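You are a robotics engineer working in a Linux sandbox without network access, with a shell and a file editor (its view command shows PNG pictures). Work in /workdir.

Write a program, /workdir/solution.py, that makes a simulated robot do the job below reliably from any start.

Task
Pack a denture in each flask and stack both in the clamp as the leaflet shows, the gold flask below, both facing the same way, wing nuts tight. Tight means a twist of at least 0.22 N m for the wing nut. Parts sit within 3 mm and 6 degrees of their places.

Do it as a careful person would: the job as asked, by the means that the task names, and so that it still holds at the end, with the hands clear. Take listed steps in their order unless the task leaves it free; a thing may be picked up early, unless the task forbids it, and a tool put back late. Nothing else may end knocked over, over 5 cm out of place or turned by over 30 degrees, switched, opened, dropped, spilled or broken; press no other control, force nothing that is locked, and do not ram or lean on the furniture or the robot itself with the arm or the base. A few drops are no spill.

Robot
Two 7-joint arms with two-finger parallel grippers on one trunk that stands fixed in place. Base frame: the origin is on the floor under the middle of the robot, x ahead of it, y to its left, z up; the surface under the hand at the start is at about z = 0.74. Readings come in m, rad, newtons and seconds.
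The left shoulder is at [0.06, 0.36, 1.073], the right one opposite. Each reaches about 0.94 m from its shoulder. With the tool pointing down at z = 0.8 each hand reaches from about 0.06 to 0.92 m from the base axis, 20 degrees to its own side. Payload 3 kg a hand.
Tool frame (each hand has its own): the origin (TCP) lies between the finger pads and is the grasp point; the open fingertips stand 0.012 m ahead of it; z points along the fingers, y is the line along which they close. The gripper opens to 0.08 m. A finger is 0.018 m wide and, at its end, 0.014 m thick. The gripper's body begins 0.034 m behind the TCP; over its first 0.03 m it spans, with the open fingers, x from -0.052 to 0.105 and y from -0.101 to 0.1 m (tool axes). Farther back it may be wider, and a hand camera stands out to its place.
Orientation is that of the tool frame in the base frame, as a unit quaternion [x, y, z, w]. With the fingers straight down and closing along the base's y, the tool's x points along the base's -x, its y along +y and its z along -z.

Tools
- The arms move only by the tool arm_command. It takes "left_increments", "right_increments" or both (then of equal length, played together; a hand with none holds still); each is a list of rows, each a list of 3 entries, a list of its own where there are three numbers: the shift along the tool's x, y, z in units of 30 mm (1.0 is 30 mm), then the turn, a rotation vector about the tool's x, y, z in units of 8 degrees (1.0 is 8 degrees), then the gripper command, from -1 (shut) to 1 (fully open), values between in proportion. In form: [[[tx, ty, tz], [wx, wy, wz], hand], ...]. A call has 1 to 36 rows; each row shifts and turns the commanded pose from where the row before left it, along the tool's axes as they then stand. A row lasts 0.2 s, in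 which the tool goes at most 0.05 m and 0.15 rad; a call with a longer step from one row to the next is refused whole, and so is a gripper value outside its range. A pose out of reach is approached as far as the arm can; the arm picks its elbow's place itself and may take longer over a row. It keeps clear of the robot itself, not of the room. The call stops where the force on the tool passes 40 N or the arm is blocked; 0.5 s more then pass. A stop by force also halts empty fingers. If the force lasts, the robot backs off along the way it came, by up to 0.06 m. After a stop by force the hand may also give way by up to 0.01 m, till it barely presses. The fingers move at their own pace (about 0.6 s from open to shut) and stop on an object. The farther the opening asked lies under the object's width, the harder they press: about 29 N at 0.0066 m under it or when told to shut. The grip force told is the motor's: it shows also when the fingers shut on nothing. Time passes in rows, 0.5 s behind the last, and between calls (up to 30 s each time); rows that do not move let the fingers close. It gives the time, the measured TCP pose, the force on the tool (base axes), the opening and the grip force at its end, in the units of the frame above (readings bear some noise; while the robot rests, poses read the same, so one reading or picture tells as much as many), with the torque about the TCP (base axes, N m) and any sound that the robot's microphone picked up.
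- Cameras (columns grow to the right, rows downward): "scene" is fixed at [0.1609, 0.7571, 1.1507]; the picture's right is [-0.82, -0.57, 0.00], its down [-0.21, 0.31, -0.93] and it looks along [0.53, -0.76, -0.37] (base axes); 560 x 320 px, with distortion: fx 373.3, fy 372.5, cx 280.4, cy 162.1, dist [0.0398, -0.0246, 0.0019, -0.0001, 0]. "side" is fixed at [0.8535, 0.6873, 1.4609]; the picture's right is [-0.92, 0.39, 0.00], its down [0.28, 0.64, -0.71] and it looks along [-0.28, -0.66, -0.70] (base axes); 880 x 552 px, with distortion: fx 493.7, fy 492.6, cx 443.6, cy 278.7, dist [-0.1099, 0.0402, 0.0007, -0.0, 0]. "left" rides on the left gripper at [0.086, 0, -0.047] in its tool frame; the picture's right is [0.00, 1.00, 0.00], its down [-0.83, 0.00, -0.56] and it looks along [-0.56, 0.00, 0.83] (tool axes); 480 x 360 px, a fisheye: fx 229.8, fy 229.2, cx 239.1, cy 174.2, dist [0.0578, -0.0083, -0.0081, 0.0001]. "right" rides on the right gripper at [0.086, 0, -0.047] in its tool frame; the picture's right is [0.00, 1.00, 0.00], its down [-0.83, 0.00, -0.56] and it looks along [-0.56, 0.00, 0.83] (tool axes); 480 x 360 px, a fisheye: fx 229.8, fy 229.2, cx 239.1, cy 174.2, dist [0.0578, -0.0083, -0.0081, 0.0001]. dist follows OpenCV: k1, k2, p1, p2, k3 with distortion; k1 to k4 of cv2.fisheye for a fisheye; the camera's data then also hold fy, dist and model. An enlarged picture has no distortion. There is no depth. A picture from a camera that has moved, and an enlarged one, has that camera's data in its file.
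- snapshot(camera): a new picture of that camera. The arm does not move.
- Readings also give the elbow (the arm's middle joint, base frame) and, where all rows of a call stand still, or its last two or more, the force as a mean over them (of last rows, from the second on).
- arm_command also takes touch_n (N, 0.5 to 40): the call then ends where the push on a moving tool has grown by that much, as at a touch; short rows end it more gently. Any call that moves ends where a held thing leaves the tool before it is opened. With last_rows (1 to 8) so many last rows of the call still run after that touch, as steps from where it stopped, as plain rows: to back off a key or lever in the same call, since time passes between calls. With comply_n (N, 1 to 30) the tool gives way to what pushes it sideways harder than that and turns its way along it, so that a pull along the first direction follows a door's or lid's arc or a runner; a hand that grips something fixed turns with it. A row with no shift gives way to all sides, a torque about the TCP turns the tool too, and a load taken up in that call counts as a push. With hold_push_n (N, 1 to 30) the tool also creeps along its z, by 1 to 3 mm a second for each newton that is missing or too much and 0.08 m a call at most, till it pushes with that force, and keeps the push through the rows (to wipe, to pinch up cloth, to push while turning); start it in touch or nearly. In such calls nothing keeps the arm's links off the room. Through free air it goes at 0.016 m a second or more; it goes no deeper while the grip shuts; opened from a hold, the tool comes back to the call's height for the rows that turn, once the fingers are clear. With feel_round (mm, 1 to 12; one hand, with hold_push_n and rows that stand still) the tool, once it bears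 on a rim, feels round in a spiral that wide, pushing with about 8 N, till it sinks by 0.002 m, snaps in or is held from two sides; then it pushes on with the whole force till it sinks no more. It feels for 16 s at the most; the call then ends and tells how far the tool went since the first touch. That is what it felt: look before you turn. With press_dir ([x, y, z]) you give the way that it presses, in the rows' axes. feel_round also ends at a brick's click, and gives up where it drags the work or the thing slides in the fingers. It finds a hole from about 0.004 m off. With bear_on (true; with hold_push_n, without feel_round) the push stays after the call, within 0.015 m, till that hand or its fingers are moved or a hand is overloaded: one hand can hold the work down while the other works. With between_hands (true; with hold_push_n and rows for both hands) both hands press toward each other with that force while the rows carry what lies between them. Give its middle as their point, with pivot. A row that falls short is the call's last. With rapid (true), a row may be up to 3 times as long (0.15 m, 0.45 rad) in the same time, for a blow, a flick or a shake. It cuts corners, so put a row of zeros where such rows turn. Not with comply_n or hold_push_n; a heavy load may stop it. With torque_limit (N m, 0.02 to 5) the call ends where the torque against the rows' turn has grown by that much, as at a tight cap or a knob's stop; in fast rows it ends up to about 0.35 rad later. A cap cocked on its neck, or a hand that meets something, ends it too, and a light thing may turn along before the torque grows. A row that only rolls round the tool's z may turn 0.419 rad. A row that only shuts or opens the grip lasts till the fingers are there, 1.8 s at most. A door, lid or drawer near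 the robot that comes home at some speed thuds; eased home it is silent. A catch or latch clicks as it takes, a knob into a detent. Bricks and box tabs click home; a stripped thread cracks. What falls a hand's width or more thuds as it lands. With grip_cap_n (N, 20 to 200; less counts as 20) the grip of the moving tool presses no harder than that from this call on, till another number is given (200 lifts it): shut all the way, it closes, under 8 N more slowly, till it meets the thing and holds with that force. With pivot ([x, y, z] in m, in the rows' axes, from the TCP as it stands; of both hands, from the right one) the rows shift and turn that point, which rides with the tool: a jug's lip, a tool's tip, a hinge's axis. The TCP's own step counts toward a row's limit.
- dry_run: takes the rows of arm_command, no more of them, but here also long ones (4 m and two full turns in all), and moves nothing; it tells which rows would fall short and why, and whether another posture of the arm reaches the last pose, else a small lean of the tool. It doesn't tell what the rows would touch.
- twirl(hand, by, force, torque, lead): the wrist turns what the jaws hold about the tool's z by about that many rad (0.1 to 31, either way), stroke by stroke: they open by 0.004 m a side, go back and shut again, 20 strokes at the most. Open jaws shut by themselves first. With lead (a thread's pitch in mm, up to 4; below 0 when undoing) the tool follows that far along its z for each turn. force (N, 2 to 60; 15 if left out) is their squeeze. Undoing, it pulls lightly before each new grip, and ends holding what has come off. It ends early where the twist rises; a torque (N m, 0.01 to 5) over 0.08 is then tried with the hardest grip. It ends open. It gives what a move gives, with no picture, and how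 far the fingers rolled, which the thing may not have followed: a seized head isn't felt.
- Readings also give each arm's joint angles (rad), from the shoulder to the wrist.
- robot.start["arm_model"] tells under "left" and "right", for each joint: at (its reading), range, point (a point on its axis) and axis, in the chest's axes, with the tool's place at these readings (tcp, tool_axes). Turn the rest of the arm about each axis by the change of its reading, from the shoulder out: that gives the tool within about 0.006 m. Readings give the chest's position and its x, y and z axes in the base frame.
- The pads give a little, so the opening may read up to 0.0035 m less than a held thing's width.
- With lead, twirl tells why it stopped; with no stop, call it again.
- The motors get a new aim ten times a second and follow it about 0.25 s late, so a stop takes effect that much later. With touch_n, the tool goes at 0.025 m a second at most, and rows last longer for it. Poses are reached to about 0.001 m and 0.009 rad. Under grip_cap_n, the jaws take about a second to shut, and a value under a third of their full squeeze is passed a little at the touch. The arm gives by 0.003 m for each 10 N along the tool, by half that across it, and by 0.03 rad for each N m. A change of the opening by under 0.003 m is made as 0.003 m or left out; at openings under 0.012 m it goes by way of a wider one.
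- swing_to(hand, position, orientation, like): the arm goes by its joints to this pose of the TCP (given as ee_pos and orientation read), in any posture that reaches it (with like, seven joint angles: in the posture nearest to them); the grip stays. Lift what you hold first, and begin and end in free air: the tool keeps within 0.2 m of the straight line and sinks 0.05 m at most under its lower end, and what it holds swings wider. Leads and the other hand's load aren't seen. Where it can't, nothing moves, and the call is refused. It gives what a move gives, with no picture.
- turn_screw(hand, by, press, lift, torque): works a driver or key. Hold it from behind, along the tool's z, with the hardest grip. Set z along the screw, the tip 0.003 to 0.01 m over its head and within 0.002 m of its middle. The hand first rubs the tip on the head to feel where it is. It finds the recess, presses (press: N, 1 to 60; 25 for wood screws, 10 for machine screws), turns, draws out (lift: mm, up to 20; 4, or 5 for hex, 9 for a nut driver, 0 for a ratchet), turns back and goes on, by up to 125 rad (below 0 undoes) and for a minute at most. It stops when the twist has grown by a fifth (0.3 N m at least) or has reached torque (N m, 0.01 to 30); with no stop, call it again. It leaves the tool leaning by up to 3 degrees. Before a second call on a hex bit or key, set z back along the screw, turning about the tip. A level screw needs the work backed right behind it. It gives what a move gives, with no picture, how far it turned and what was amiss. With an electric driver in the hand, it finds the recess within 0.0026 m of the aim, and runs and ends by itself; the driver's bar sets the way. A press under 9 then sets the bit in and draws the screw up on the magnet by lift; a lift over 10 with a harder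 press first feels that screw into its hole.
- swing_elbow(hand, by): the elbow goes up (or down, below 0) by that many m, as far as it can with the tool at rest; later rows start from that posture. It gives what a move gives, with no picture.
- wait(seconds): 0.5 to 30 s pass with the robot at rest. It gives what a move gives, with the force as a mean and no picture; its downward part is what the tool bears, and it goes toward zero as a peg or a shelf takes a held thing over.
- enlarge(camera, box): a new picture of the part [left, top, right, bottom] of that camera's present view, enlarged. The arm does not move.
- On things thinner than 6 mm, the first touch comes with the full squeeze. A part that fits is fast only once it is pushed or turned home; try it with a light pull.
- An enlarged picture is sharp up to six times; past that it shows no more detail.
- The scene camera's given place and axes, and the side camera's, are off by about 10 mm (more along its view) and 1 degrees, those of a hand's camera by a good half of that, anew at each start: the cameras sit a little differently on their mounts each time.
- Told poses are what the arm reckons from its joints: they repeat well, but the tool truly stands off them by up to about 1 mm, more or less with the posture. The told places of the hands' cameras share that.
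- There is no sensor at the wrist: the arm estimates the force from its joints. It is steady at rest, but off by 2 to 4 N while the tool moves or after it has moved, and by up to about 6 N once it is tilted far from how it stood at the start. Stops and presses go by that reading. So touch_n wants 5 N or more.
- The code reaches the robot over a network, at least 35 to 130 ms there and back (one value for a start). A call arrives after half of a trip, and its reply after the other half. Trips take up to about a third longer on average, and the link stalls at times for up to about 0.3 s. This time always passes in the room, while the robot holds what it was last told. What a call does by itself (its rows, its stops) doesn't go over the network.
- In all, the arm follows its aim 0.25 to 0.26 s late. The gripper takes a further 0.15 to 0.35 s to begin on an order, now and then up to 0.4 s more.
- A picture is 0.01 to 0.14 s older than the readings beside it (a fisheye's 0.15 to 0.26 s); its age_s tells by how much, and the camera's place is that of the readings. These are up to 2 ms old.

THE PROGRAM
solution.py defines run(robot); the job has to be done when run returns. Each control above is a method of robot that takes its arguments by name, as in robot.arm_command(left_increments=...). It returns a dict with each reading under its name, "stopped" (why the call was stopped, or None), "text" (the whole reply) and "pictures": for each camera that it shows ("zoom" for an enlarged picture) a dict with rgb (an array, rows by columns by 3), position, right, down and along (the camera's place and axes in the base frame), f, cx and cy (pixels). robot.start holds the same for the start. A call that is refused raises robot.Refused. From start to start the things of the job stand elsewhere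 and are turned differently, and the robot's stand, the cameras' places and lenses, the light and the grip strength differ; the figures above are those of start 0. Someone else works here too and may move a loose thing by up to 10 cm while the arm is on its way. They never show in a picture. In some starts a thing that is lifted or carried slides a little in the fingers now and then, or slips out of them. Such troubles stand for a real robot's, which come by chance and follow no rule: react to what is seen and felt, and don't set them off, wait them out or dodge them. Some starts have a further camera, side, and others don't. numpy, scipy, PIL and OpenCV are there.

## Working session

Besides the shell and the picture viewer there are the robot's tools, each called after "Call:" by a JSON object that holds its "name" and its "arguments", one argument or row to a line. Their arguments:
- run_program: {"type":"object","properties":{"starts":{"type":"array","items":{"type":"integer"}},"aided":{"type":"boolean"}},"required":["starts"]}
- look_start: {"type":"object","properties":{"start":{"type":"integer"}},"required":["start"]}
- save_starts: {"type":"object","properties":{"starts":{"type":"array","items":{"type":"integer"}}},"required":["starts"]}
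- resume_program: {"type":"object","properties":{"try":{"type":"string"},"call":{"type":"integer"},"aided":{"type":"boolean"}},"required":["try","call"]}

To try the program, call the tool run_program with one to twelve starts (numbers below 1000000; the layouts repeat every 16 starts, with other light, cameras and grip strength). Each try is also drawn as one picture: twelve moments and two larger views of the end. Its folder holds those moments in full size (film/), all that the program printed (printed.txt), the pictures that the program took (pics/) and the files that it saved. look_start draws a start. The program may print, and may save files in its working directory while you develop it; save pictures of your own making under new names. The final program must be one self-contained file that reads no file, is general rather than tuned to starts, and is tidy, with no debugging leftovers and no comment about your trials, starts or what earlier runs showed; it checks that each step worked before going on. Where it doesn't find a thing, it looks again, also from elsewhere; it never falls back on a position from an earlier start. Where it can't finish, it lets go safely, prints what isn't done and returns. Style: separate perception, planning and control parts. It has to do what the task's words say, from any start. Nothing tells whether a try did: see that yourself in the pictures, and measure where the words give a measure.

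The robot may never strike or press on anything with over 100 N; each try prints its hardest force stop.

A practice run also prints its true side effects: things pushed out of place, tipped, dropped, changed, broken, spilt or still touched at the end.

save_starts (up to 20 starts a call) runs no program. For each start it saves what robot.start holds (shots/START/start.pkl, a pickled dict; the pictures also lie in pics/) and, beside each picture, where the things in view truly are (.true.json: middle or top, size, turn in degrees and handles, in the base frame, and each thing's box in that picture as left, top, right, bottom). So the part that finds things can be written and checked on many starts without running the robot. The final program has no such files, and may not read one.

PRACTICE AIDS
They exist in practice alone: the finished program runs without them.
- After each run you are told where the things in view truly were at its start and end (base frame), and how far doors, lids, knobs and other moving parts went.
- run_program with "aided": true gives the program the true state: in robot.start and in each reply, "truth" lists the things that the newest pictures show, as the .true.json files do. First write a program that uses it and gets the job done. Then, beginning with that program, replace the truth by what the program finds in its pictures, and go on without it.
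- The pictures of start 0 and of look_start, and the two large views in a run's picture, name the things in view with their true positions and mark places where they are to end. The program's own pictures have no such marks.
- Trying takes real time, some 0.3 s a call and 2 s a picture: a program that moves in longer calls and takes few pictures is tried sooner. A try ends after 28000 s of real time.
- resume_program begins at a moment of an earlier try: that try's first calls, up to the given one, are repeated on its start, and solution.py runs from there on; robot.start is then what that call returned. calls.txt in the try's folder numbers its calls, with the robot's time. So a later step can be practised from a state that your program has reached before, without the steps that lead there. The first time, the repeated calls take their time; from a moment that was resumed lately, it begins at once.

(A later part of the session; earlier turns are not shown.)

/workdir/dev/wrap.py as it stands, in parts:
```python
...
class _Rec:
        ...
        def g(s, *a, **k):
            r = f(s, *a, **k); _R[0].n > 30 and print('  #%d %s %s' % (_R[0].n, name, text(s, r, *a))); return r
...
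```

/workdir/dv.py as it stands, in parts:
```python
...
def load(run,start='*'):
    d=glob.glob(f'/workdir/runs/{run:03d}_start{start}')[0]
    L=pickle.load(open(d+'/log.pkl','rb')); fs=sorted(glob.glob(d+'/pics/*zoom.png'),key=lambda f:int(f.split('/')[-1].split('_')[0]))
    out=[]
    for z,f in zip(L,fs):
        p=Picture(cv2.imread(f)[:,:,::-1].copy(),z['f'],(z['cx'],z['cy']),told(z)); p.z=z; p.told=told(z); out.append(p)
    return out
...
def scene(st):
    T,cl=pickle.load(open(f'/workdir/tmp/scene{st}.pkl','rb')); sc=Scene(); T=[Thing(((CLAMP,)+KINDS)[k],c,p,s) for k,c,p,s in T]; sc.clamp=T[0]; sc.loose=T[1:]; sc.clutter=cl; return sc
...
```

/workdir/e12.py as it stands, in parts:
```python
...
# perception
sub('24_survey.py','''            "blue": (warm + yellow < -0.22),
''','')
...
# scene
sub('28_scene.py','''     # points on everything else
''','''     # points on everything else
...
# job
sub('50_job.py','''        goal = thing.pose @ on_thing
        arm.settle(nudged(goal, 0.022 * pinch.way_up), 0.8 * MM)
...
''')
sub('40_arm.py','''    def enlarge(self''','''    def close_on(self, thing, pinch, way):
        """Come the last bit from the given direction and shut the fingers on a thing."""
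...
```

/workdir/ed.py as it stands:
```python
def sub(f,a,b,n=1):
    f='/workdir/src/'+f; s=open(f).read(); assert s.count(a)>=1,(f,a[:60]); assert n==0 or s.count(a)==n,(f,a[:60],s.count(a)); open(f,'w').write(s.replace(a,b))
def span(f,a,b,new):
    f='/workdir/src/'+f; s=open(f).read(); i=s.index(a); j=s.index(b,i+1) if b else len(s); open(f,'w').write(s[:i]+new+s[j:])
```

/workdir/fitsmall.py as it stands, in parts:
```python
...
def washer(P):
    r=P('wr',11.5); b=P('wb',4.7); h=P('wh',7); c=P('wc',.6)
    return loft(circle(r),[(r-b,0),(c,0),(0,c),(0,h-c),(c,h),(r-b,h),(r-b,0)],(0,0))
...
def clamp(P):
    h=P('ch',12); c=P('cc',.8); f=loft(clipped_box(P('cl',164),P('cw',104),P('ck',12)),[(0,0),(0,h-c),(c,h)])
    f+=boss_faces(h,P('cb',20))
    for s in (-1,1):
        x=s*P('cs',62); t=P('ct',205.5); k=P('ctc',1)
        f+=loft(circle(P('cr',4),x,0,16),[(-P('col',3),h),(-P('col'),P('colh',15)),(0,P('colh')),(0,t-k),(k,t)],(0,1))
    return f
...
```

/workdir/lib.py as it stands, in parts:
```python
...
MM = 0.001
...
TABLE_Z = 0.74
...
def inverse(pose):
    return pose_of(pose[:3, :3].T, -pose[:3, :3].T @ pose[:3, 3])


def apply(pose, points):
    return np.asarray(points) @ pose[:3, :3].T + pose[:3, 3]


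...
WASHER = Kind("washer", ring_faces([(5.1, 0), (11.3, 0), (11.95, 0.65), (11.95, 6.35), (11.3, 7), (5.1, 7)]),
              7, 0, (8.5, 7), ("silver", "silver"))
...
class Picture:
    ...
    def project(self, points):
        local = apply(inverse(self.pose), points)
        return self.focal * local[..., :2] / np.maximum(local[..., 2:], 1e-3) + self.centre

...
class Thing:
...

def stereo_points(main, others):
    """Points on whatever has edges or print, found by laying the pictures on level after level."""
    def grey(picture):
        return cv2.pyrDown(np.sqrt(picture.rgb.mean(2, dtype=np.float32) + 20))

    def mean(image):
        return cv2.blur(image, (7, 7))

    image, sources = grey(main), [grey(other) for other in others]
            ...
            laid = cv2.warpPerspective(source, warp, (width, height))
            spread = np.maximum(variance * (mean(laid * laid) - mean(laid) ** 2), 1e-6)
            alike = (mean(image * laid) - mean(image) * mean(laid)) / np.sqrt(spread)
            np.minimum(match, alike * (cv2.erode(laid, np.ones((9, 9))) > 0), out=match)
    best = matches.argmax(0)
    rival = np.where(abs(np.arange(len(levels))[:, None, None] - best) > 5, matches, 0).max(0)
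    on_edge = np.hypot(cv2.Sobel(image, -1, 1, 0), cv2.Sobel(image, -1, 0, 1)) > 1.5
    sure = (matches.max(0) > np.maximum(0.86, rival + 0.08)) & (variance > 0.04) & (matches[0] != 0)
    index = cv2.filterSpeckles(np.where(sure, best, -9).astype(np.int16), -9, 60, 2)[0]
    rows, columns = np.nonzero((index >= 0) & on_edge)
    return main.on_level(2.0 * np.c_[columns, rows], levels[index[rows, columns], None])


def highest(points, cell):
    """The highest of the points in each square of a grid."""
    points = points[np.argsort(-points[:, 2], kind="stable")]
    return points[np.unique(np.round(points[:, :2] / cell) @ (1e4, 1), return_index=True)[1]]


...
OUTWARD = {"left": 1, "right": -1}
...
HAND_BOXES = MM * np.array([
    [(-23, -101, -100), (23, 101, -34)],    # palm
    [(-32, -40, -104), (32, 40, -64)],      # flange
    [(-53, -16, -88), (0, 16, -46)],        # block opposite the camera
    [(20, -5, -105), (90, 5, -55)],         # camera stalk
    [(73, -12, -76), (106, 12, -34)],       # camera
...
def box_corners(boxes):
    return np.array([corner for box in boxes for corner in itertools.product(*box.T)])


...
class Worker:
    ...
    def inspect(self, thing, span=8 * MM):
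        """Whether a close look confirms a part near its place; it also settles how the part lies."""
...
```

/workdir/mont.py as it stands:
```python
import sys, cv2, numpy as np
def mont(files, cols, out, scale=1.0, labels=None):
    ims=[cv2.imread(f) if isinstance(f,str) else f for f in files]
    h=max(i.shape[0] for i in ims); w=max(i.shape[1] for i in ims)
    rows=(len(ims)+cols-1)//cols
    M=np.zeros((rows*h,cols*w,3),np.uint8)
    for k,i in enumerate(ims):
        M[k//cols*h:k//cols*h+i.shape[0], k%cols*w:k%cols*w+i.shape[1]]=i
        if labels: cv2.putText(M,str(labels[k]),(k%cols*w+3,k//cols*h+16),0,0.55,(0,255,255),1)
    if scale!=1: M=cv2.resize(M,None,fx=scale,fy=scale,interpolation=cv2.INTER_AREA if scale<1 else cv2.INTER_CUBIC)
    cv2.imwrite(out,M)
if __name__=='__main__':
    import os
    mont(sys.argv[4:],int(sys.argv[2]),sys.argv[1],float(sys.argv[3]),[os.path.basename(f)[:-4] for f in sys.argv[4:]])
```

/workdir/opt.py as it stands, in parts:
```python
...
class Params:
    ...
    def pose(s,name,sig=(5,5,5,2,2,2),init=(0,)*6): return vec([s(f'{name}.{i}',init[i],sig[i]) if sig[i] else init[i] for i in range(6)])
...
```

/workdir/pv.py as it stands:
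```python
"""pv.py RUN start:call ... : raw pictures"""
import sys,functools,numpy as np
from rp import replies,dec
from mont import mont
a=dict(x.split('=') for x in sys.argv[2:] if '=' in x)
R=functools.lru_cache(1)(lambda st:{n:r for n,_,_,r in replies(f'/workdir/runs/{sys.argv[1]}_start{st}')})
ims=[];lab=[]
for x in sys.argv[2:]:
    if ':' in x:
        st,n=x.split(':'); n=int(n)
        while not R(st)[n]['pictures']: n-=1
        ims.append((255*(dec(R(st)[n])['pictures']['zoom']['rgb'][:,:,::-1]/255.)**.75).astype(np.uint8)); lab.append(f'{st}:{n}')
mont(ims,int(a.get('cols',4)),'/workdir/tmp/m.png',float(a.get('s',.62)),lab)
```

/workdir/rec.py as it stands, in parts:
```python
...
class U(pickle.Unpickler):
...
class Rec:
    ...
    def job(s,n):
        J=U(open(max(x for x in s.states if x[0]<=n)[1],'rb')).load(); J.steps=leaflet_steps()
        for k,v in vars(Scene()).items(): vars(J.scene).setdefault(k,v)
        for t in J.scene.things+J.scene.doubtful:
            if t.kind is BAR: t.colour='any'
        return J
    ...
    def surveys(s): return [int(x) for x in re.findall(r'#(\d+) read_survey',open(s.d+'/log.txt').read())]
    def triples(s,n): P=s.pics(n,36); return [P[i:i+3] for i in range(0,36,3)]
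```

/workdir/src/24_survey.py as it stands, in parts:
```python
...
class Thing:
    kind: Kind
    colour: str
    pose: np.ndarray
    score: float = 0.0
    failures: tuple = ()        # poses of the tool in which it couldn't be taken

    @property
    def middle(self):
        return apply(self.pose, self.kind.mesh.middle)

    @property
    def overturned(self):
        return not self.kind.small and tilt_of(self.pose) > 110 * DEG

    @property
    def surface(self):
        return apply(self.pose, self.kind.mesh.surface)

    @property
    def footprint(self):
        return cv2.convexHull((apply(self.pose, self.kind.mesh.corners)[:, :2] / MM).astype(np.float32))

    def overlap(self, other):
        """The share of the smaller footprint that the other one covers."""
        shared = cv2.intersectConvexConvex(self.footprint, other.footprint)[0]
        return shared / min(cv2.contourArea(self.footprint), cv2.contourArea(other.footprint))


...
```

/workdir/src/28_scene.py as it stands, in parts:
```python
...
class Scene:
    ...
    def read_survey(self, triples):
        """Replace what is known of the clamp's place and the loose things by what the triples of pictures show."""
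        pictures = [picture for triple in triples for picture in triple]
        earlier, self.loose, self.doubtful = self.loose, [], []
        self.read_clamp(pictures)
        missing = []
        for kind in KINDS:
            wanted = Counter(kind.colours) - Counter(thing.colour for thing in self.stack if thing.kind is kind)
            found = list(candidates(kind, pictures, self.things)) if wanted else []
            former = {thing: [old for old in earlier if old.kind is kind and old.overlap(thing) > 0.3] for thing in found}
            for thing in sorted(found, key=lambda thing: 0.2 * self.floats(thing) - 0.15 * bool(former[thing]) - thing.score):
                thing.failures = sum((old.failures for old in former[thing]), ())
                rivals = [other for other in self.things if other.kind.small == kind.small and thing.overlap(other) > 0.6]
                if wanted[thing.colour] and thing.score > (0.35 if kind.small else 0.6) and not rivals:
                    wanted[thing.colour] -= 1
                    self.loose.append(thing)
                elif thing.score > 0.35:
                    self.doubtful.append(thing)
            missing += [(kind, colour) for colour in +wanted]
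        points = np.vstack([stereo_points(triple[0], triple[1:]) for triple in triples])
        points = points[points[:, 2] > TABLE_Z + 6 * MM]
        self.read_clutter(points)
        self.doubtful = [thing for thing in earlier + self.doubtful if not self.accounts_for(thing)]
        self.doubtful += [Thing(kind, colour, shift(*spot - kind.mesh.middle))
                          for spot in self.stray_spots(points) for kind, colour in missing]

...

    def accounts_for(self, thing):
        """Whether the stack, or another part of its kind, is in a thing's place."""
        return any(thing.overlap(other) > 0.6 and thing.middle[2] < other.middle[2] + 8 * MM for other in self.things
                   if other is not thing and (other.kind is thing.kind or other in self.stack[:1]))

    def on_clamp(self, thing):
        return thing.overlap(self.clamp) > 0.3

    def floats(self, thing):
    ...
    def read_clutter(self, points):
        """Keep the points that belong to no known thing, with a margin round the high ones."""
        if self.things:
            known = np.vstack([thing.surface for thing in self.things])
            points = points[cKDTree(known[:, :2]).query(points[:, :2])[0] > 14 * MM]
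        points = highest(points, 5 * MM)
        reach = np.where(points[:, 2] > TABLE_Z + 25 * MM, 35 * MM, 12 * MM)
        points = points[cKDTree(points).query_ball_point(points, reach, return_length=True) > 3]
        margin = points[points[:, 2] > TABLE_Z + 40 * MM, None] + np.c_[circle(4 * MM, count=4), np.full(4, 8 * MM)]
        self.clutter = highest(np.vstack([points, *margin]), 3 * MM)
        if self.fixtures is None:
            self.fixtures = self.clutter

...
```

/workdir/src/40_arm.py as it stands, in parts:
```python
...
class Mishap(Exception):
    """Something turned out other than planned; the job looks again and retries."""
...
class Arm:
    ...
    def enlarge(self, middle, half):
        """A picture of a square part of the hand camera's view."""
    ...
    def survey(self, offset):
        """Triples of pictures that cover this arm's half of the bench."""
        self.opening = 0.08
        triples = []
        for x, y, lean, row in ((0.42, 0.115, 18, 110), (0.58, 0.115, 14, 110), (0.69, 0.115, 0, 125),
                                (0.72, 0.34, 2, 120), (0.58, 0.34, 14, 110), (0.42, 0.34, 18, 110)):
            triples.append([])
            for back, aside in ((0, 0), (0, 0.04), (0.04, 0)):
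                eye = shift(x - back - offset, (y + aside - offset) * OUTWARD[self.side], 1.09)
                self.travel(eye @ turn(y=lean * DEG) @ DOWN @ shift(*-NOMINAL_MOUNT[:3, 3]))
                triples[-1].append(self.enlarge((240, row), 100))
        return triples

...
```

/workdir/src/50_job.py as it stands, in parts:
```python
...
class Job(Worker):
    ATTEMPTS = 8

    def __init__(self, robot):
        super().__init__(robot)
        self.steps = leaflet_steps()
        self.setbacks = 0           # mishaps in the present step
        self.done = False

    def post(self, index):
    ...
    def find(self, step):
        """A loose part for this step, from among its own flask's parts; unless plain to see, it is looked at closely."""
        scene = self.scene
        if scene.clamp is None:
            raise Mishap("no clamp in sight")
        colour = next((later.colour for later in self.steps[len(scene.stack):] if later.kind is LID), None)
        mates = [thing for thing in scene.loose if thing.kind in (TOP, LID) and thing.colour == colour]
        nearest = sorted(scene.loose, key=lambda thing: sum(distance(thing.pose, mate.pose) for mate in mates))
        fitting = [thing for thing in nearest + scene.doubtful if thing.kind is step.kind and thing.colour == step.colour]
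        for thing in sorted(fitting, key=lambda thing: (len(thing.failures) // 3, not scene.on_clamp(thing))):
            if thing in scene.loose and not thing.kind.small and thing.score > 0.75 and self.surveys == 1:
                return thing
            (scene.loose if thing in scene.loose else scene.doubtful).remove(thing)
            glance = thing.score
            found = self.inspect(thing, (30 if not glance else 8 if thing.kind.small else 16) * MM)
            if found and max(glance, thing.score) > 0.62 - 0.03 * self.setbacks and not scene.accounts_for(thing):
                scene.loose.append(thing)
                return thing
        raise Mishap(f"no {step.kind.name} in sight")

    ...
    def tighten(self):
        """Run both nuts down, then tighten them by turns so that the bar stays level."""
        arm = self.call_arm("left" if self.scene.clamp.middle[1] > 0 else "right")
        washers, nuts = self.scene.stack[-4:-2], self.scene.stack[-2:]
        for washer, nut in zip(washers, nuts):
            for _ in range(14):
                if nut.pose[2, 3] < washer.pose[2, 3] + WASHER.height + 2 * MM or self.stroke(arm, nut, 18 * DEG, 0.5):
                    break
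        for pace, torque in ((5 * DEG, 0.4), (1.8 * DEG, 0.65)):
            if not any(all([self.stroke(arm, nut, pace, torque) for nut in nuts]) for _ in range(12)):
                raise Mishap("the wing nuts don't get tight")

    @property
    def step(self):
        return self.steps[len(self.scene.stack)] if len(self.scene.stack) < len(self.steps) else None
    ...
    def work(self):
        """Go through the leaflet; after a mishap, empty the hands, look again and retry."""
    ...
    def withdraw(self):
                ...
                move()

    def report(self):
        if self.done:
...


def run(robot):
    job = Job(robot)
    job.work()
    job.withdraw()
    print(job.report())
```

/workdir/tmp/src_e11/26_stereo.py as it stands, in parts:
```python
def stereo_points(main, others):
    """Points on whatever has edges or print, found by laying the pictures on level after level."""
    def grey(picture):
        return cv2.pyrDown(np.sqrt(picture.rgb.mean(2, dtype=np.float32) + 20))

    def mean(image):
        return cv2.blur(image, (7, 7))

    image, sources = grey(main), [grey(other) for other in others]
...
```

```bash
cd /workdir && python - <<'E'
from rec import *
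R=Rec(31,63); J=R.job(370); S=J.scene
for n in (374,375,376):
    name,kw,r=R.R[n]; print(n,name,(r.get('stopped') or '')[:60],r.get('left_ee_pos'),r.get('left_force'),r.get('left_ft_torque'))
a=R.arms['left']; a.reply=R.last[376]; T=a.tool
print('camera box',apply(T,box_corners(HAND_BOXES[4:5])).min(0),apply(T,box_corners(HAND_BOXES[4:5])).max(0))
print('palm',apply(T,box_corners(HAND_BOXES[:1])).min(0),apply(T,box_corners(HAND_BOXES[:1])).max(0))
for S in (S,R.job(100).scene):
    c=S.clutter; c=c[(c[:,1]>.36)&(c[:,1]<.44)&(c[:,0]>.72)&(c[:,0]<.85)]; print((highest(c,.015)[np.argsort(-highest(c,.015)[:,2])][:6]/MM).round().tolist())
E
python pv.py 031 63:374 63:375 63:372 63:381 s=.6
```

```text
374 arm_command  [0.7655, 0.2994, 0.8666] [-1.0, -0.5, -0.9] [0.05, -0.17, 0.1]
375 enlarge  None None None
376 arm_command stopped in row 8 (left hand): the force on the tool changed  [0.7663, 0.299, 0.8022] [-1.7, -1.4, 0.6] [0.3, -0.1, -0.02]
camera box [0.739 0.368 0.837] [0.767 0.405 0.88 ]
palm [0.663 0.26  0.835] [0.869 0.336 0.903]
[[773.0, 429.0, 803.0], [773.0, 427.0, 803.0], [763.0, 427.0, 803.0], [762.0, 430.0, 803.0], [756.0, 437.0, 798.0], [757.0, 401.0, 793.0]]
[[759.0, 388.0, 862.0], [758.0, 400.0, 862.0], [757.0, 399.0, 862.0], [752.0, 394.0, 862.0], [765.0, 424.0, 799.0], [760.0, 429.0, 799.0]]
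```

View /workdir/tmp/m.png

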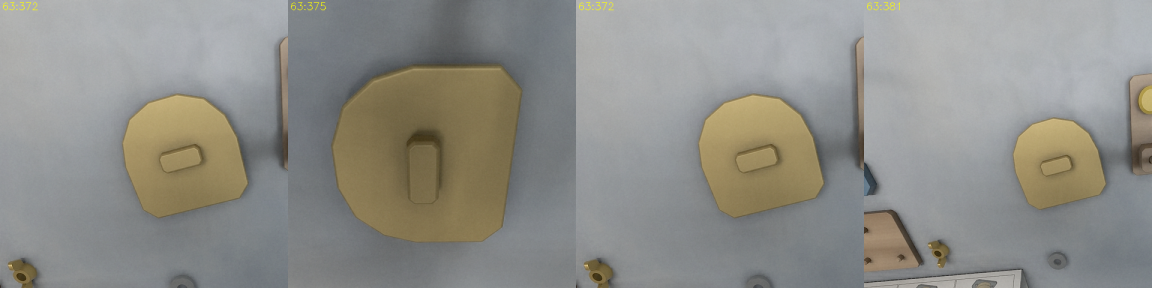

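```bash
cd /workdir && export OMP_NUM_THREADS=1; python - <<'E'
from rec import *
for d in sorted(glob.glob('runs/028_start*')+glob.glob('runs/031_start*')+glob.glob('runs/027_start*')):
    out=[]
    for f in sorted(glob.glob(d+'/state_*.pkl'),key=lambda f:int(f[:-4].split('_')[-1])):
        c=U(open(f,'rb')).load().scene.clutter; c=c[(c[:,1]>.37)&(c[:,1]<.5)&(c[:,0]>.66)&(c[:,0]<.83)]
        s=str((c[c[:,2].argmax()]/MM).round().astype(int).tolist()) if len(c) else '-'
        if s not in out: out.append(s)
    print(d[6:8],d[14:],*out[:5])
E
```

```text
27 1 [709, 395, 854] [717, 428, 796] [711, 398, 857] [707, 391, 854] [664, 466, 791]
27 12 [711, 440, 853] [716, 447, 783] [712, 439, 810] [713, 440, 856] [714, 442, 850]
27 13 [756, 396, 854] [766, 429, 798] [756, 394, 854]
27 14 [718, 441, 855]
27 15 [756, 441, 801] [754, 438, 801] [772, 390, 800]
27 2 [709, 440, 853]
27 6 [712, 440, 856]
27 7 [711, 399, 867] [708, 401, 859] [705, 396, 862]
28 32 [709, 440, 853]
28 33 [712, 402, 858]
28 35 [707, 491, 785] [698, 439, 785] [715, 451, 785] [712, 489, 790] [702, 434, 785]
28 36 [711, 442, 853] [727, 432, 785] [715, 445, 795] [709, 440, 853] [714, 448, 780]
28 37 [722, 381, 796] [711, 391, 796]
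28 40 [764, 465, 826] [766, 466, 810]
28 41 [714, 439, 858] [701, 441, 773]
28 42 [761, 447, 793] [770, 427, 788]
28 43 [711, 438, 852] [716, 445, 790] [716, 445, 785]
28 44 [713, 447, 863]
28 45 [757, 395, 855] [757, 394, 855]
28 47 [773, 386, 813] [765, 427, 789] [768, 424, 804] [755, 432, 790] [772, 386, 804]
31 49 [709, 403, 867]
31 50 [710, 436, 870] [728, 461, 798] [711, 445, 798] [710, 439, 864]
31 51 [697, 485, 794] [722, 424, 813]
31 52 [709, 438, 868] [701, 458, 792] [710, 446, 802]
31 54 [703, 442, 860] [707, 448, 797]
31 55 [705, 399, 865] [702, 397, 869]
31 56 [760, 469, 823]
31 57 [704, 439, 860] [677, 431, 807] [721, 429, 797]
31 60 [706, 443, 860]
31 61 [751, 394, 864] [763, 424, 803] [766, 441, 803]
31 62 [697, 483, 799]
31 63 [752, 394, 862] [763, 427, 803] [750, 393, 862]
```

```bash
cd /workdir && export OMP_NUM_THREADS=1; cat > t18.py <<'E'
from rec import *
rows=[]
for run,st,p in ((28,47,(757,394,852)),(31,62,(712,440,852)),(28,42,(760,440,852))):
    R=Rec(run,st); T=R.triples(R.surveys()[0]); p=np.array(p)*MM; row=[]
    for t in T[3:5]:
        for pic in t:
            u=pic.project(p); im=cv2.getRectSubPix(pic.rgb,(110,110),tuple(map(float,u))); row.append(cv2.resize(im,None,fx=2,fy=2)); print(u.round(),end=' ')
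    rows.append(np.hstack(row)); print()
cv2.imwrite('tmp/m.png',np.vstack(rows)[...,::-1])
E
python t18.py
```

```text
[343. 196.] [257. 199.] [328. 274.] [314. 537.] [254. 538.] [312. 585.] 
[480.  71.] [387.  68.] [457. 176.] [409. 475.] [346. 480.] [402. 533.] 
[466. 178.] [380. 182.] [447. 266.] [408. 547.] [343. 545.] [400. 597.] 
```

View /workdir/tmp/m.png

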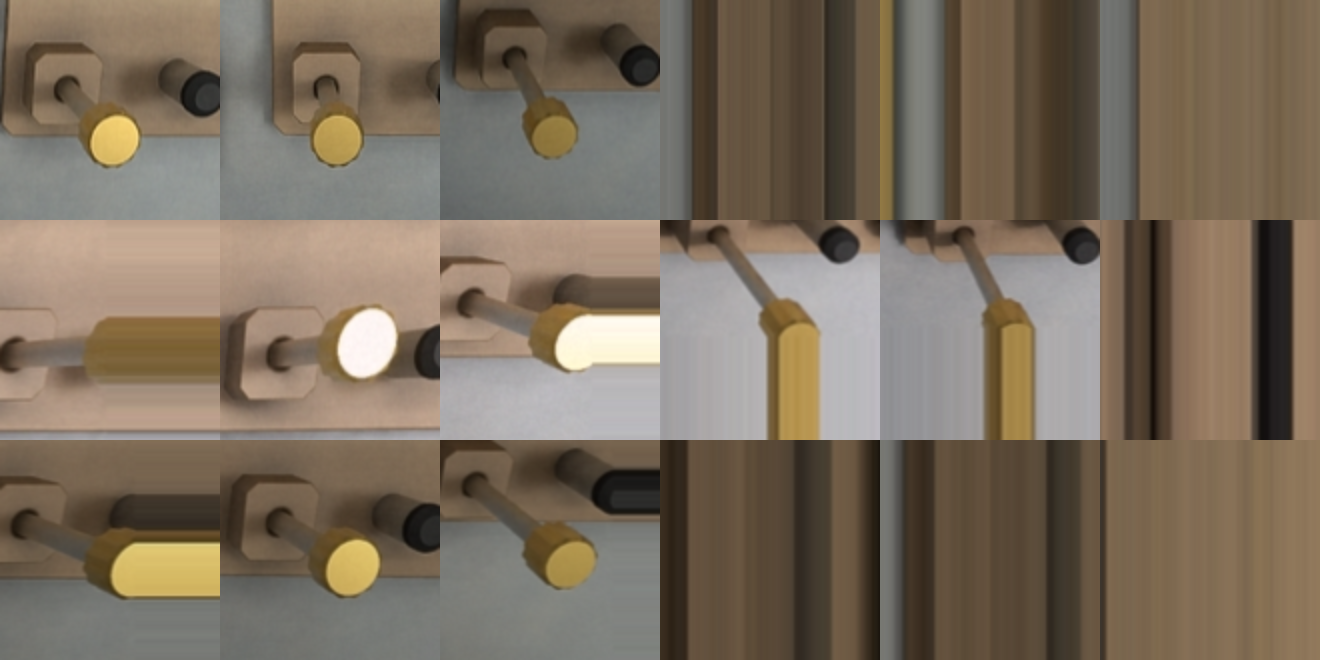

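```bash
cd /workdir && export OMP_NUM_THREADS=1; cat > t19.py <<'E'
from rec import *
import inspect
src=inspect.getsource(lib.stereo_points)
def variant(ch,thr,sp):
    s=src.replace('np.sqrt(picture.rgb.mean(2, dtype=np.float32) + 20)',ch).replace('0.86',str(thr)).replace('-9, 60, 2','-9, %d, 2'%sp); g=dict(vars(lib)); exec(s,g); return g['stereo_points']
G='np.sqrt(picture.rgb.mean(2, dtype=np.float32) + 20)'; B='np.sqrt(picture.rgb[...,2].astype(np.float32) + 20)'; Y='20+np.sqrt(picture.rgb.astype(np.float32) + 20)@np.float32([1,0,-1])'
V=[variant(*v) for v in ((G,.86,60),(G,.8,25),(B,.86,60),(Y,.86,60),(Y,.86,30))]
for a in sys.argv[1:]:
    run,st,k=map(int,a.split(':')); R=Rec(run,st); T=R.triples(R.surveys()[k]); p=np.array({15:(757,394),13:(757,394),5:(711,395),1:(711,398),7:(711,398)}[st%16])*MM; out=[]
    for v in V:
        P=v(T[3][0],T[3][1:]); near=np.linalg.norm(P[:,:2]-p,axis=1)<.018
        out.append('%d/%d'%((near&(abs(P[:,2]-.85)<.015)).sum(),(~near&(P[:,2]>.81)&(P[:,0]<.88)&(P[:,1]<.47)).sum()))
    print(a,*out,flush=True)
E
(python t19.py 28:47:0 28:47:1 28:47:2 28:37:0 28:37:1 31:63:1 31:61:1 & python t19.py 27:15:0 27:15:1 27:1:1 27:13:1 31:63:0 31:55:0 31:49:0; wait)
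```

```text
28:47:0 0/0 37/0 49/0 219/0 219/0
27:15:0 0/0 39/0 0/0 126/0 159/0
28:47:1 0/0 38/0 55/0 190/0 190/0
27:15:1 0/0 41/0 61/0 156/0 156/0
28:47:2 0/0 45/25 91/2 186/0 186/0
27:1:1 0/168 106/183 0/169 0/0 0/0
28:37:0 0/300 0/316 0/149 0/207 0/207
27:13:1 0/0 39/1 53/1 140/0 140/0
28:37:1 0/252 0/287 0/155 0/180 0/180
31:63:0 34/0 50/0 31/0 181/0 181/0
31:63:1 0/0 57/0 62/0 204/0 204/0
31:55:0 98/22 134/22 0/22 215/0 215/0
31:61:1 0/0 50/0 62/0 203/0 203/0
31:49:0 168/59 191/59 0/58 211/0 211/0
```

```bash
cd /workdir && export OMP_NUM_THREADS=1; cat > e13.py <<'E'
from ed import *
span('26_stereo.py','def stereo_points','    def mean','''CHANNELS = np.float32([(1 / 3, 1 / 3, 1 / 3), (1, 0, -1)])      # brightness, and warmth, which a metal's sheen changes less


def stereo_points(main, others, channel):
    """Points on whatever has edges or print, found by laying the pictures on level after level."""
    def grey(picture):
        return cv2.pyrDown(np.sqrt(picture.rgb.astype(np.float32) + 20) @ channel + 13)

''')
sub('28_scene.py','stereo_points(triple[0], triple[1:]) for triple in triples]','stereo_points(main, others, channel) for main, *others in triples for channel in CHANNELS]')
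sub('28_scene.py','''        """Keep the points that belong to no known thing, with a margin round the high ones."""
''','''        """Keep the points that belong to no known thing, with a margin round the high ones; tall ones stay for good."""
''')
sub('28_scene.py','''        self.clutter = highest(np.vstack([points, *margin]), 3 * MM)
''','''        tall = self.clutter[self.clutter[:, 2] > TABLE_Z + 0.105]
        self.clutter = highest(np.vstack([points, tall, *margin]), 3 * MM)
''')
span('28_scene.py','    def accounts_for','    def on_clamp','''    def accounts_for(self, thing):
        """Whether the clamp's base, or another part of its kind, is in a thing's place."""
        if self.clamp and (abs(apply(inverse(self.clamp.pose), thing.surface)) < (0.07, 0.045, 0.008)).all(1).any():
            return True
        return any(thing.overlap(other) > 0.6 and thing.middle[2] < other.middle[2] + 8 * MM
                   for other in self.things if other is not thing and other.kind is thing.kind)

''')
sub('50_job.py','''        for thing in sorted(fitting, key=lambda thing: (len(thing.failures) // 3, not scene.on_clamp(thing))):
''','''        in_the_way = [thing for thing in fitting if not thing.score and scene.on_clamp(thing)]
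        for thing in sorted(fitting, key=lambda thing: (thing not in in_the_way, len(thing.failures) // 3)):
''')
sub('50_job.py','0.62 - 0.03 * self.setbacks','0.62 - 0.015 * self.setbacks')
sub('50_job.py','ATTEMPTS = 8','ATTEMPTS = 12')
sub('24_survey.py','''    score: float = 0.0
    failures''','''    score: float = 0.0          # how well pictures confirm it; 0 for a mere guess
    failures''')
sub('40_arm.py','''            triples.append([])
''','''            wider = 8 * (y > 0.3)       # so that tall things at the bench's edge show
            triples.append([])
''')
sub('40_arm.py','self.enlarge((240, row), 100)','self.enlarge((240 + 2 * wider * OUTWARD[self.side], row), 100 + wider)')
sub('50_job.py','''                raise Mishap("the wing nuts don't get tight")
''','''                raise Mishap("the wing nuts don't get tight")
        if any(nut.pose[2, 3] > washer.pose[2, 3] + WASHER.height + 3 * MM for washer, nut in zip(washers, nuts)):
            raise Mishap("a wing nut sticks above its washer")
''')
sub('50_job.py','''    job.work()
    job.withdraw()
    print(job.report())''','''    try:
        job.work()
    finally:
        job.withdraw()
        print(job.report())''')
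E
python e13.py && python mk.py
for d in runs/031_start*; do echo -n "${d:14}: n=$(grep -c ' stroke ' $d/log.txt) "; grep ' stroke ' $d/log.txt | tail -n 5 | sed -E 's/.*stroke (.)[a-z]* ([0-9.]*) \[[^ ]* [^ ]* ([0-9.]*)\|.* (-?[0-9.]*)\]/\1\2 \3 \4;/' | tr '\n' ' '; echo; done; ls shots | head -30 | tr '\n' ' '; python -c "
import json,glob
f=sorted(glob.glob('shots/0/*/*.true.json')+glob.glob('shots/0/*.true.json'))[0]; print(f, json.dumps(json.load(open(f)))[:700])"
```

```text
49: n=32 F1.8 932.8 -136.1; F1.8 929.6 -147.5; T1.8 931.9 -138.4; T1.8 931.0 -146.8; T1.8 931.2 -159.4; 
50: n=30 T5.0 930.8 -111.7; T5.0 931.1 13.7; T5.0 931.3 -111.1; T1.8 931.0 9.2; T1.8 930.9 -114.1; 
51: n=33 F1.8 930.2 -167.8; F1.8 931.8 -132.0; T1.8 930.7 -172.0; T1.8 931.2 -159.2; T1.8 930.0 -172.2; 
52: n=32 T5.0 931.7 90.2; F1.8 931.8 -168.0; F1.8 931.7 56.6; T1.8 931.1 178.0; T1.8 931.1 54.3; 
54: n=33 F1.8 931.1 -141.5; F1.8 930.2 -166.6; T1.8 929.9 -141.7; T1.8 931.9 -174.3; T1.8 930.1 -145.7; 
55: n=30 T5.0 930.6 -86.3; F1.8 929.3 -125.8; F1.8 930.6 -120.0; T1.8 929.2 -136.9; T1.8 931.4 -148.5; 
56: n=32 T5.0 931.2 -31.4; F1.8 931.5 143.3; F1.8 931.0 -89.8; T1.8 930.8 136.4; T1.8 931.4 -92.5; 
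57: n=30 T5.0 931.1 -77.1; F1.8 931.2 44.0; F1.8 930.4 -110.4; T1.8 930.3 32.4; T1.8 930.2 -131.9; 
60: n=34 F1.8 931.5 -155.8; T1.8 930.1 -179.3; F1.8 930.3 172.1; T1.8 931.3 -179.2; T1.8 930.3 170.7; 
61: n=31 T5.0 929.9 -164.0; T5.0 931.1 -72.8; T5.0 930.2 -169.8; T1.8 931.4 -73.2; T1.8 930.3 161.3; 
62: n=30 T5.0 932.1 59.0; F1.8 930.5 -163.7; F1.8 931.3 25.8; T1.8 931.2 -165.8; T1.8 931.7 21.4; 
63: n=28 F5.0 931.5 18.8; T5.0 930.6 -106.8; T5.0 930.7 -112.9; T1.8 930.9 -132.6; T1.8 931.0 -135.7; 
0 1 10 11 12 13 14 15 2 3 4 5 6 7 8 9 shots/0/pics/000_left.true.json {"time_s": 0.0, "things": [{"name": "flask clamp", "centre": [0.586, 0.057, 0.843], "size": [0.164, 0.104, 0.206], "yaw": 84.0, "tilt": 0, "foot_top_z": [0.74, 0.945], "box": [-13, 22, 180, 134]}, {"name": "gold flask bottom", "centre": [0.439, 0.233, 0.756], "size": [0.092, 0.084, 0.033], "yaw": 153.0, "tilt": 0, "foot_top_z": [0.74, 0.773], "box": [192, -78, 277, -5]}, {"name": "knock-out disc", "centre": [0.812, 0.337, 0.747], "size": [0.04, 0.04, 0.014], "yaw": 4.0, "tilt": 0, "foot_top_z": [0.74, 0.753], "box": [280, 177, 300, 194]}, {"name": "plaster mould", "centre": [0.502, 0.373, 0.754], "size": [0.078, 0.07, 0.028], "yaw": 21.0, "tilt": 0, "foot_top_z": [0.74, 0.768], "box": [306, 
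```

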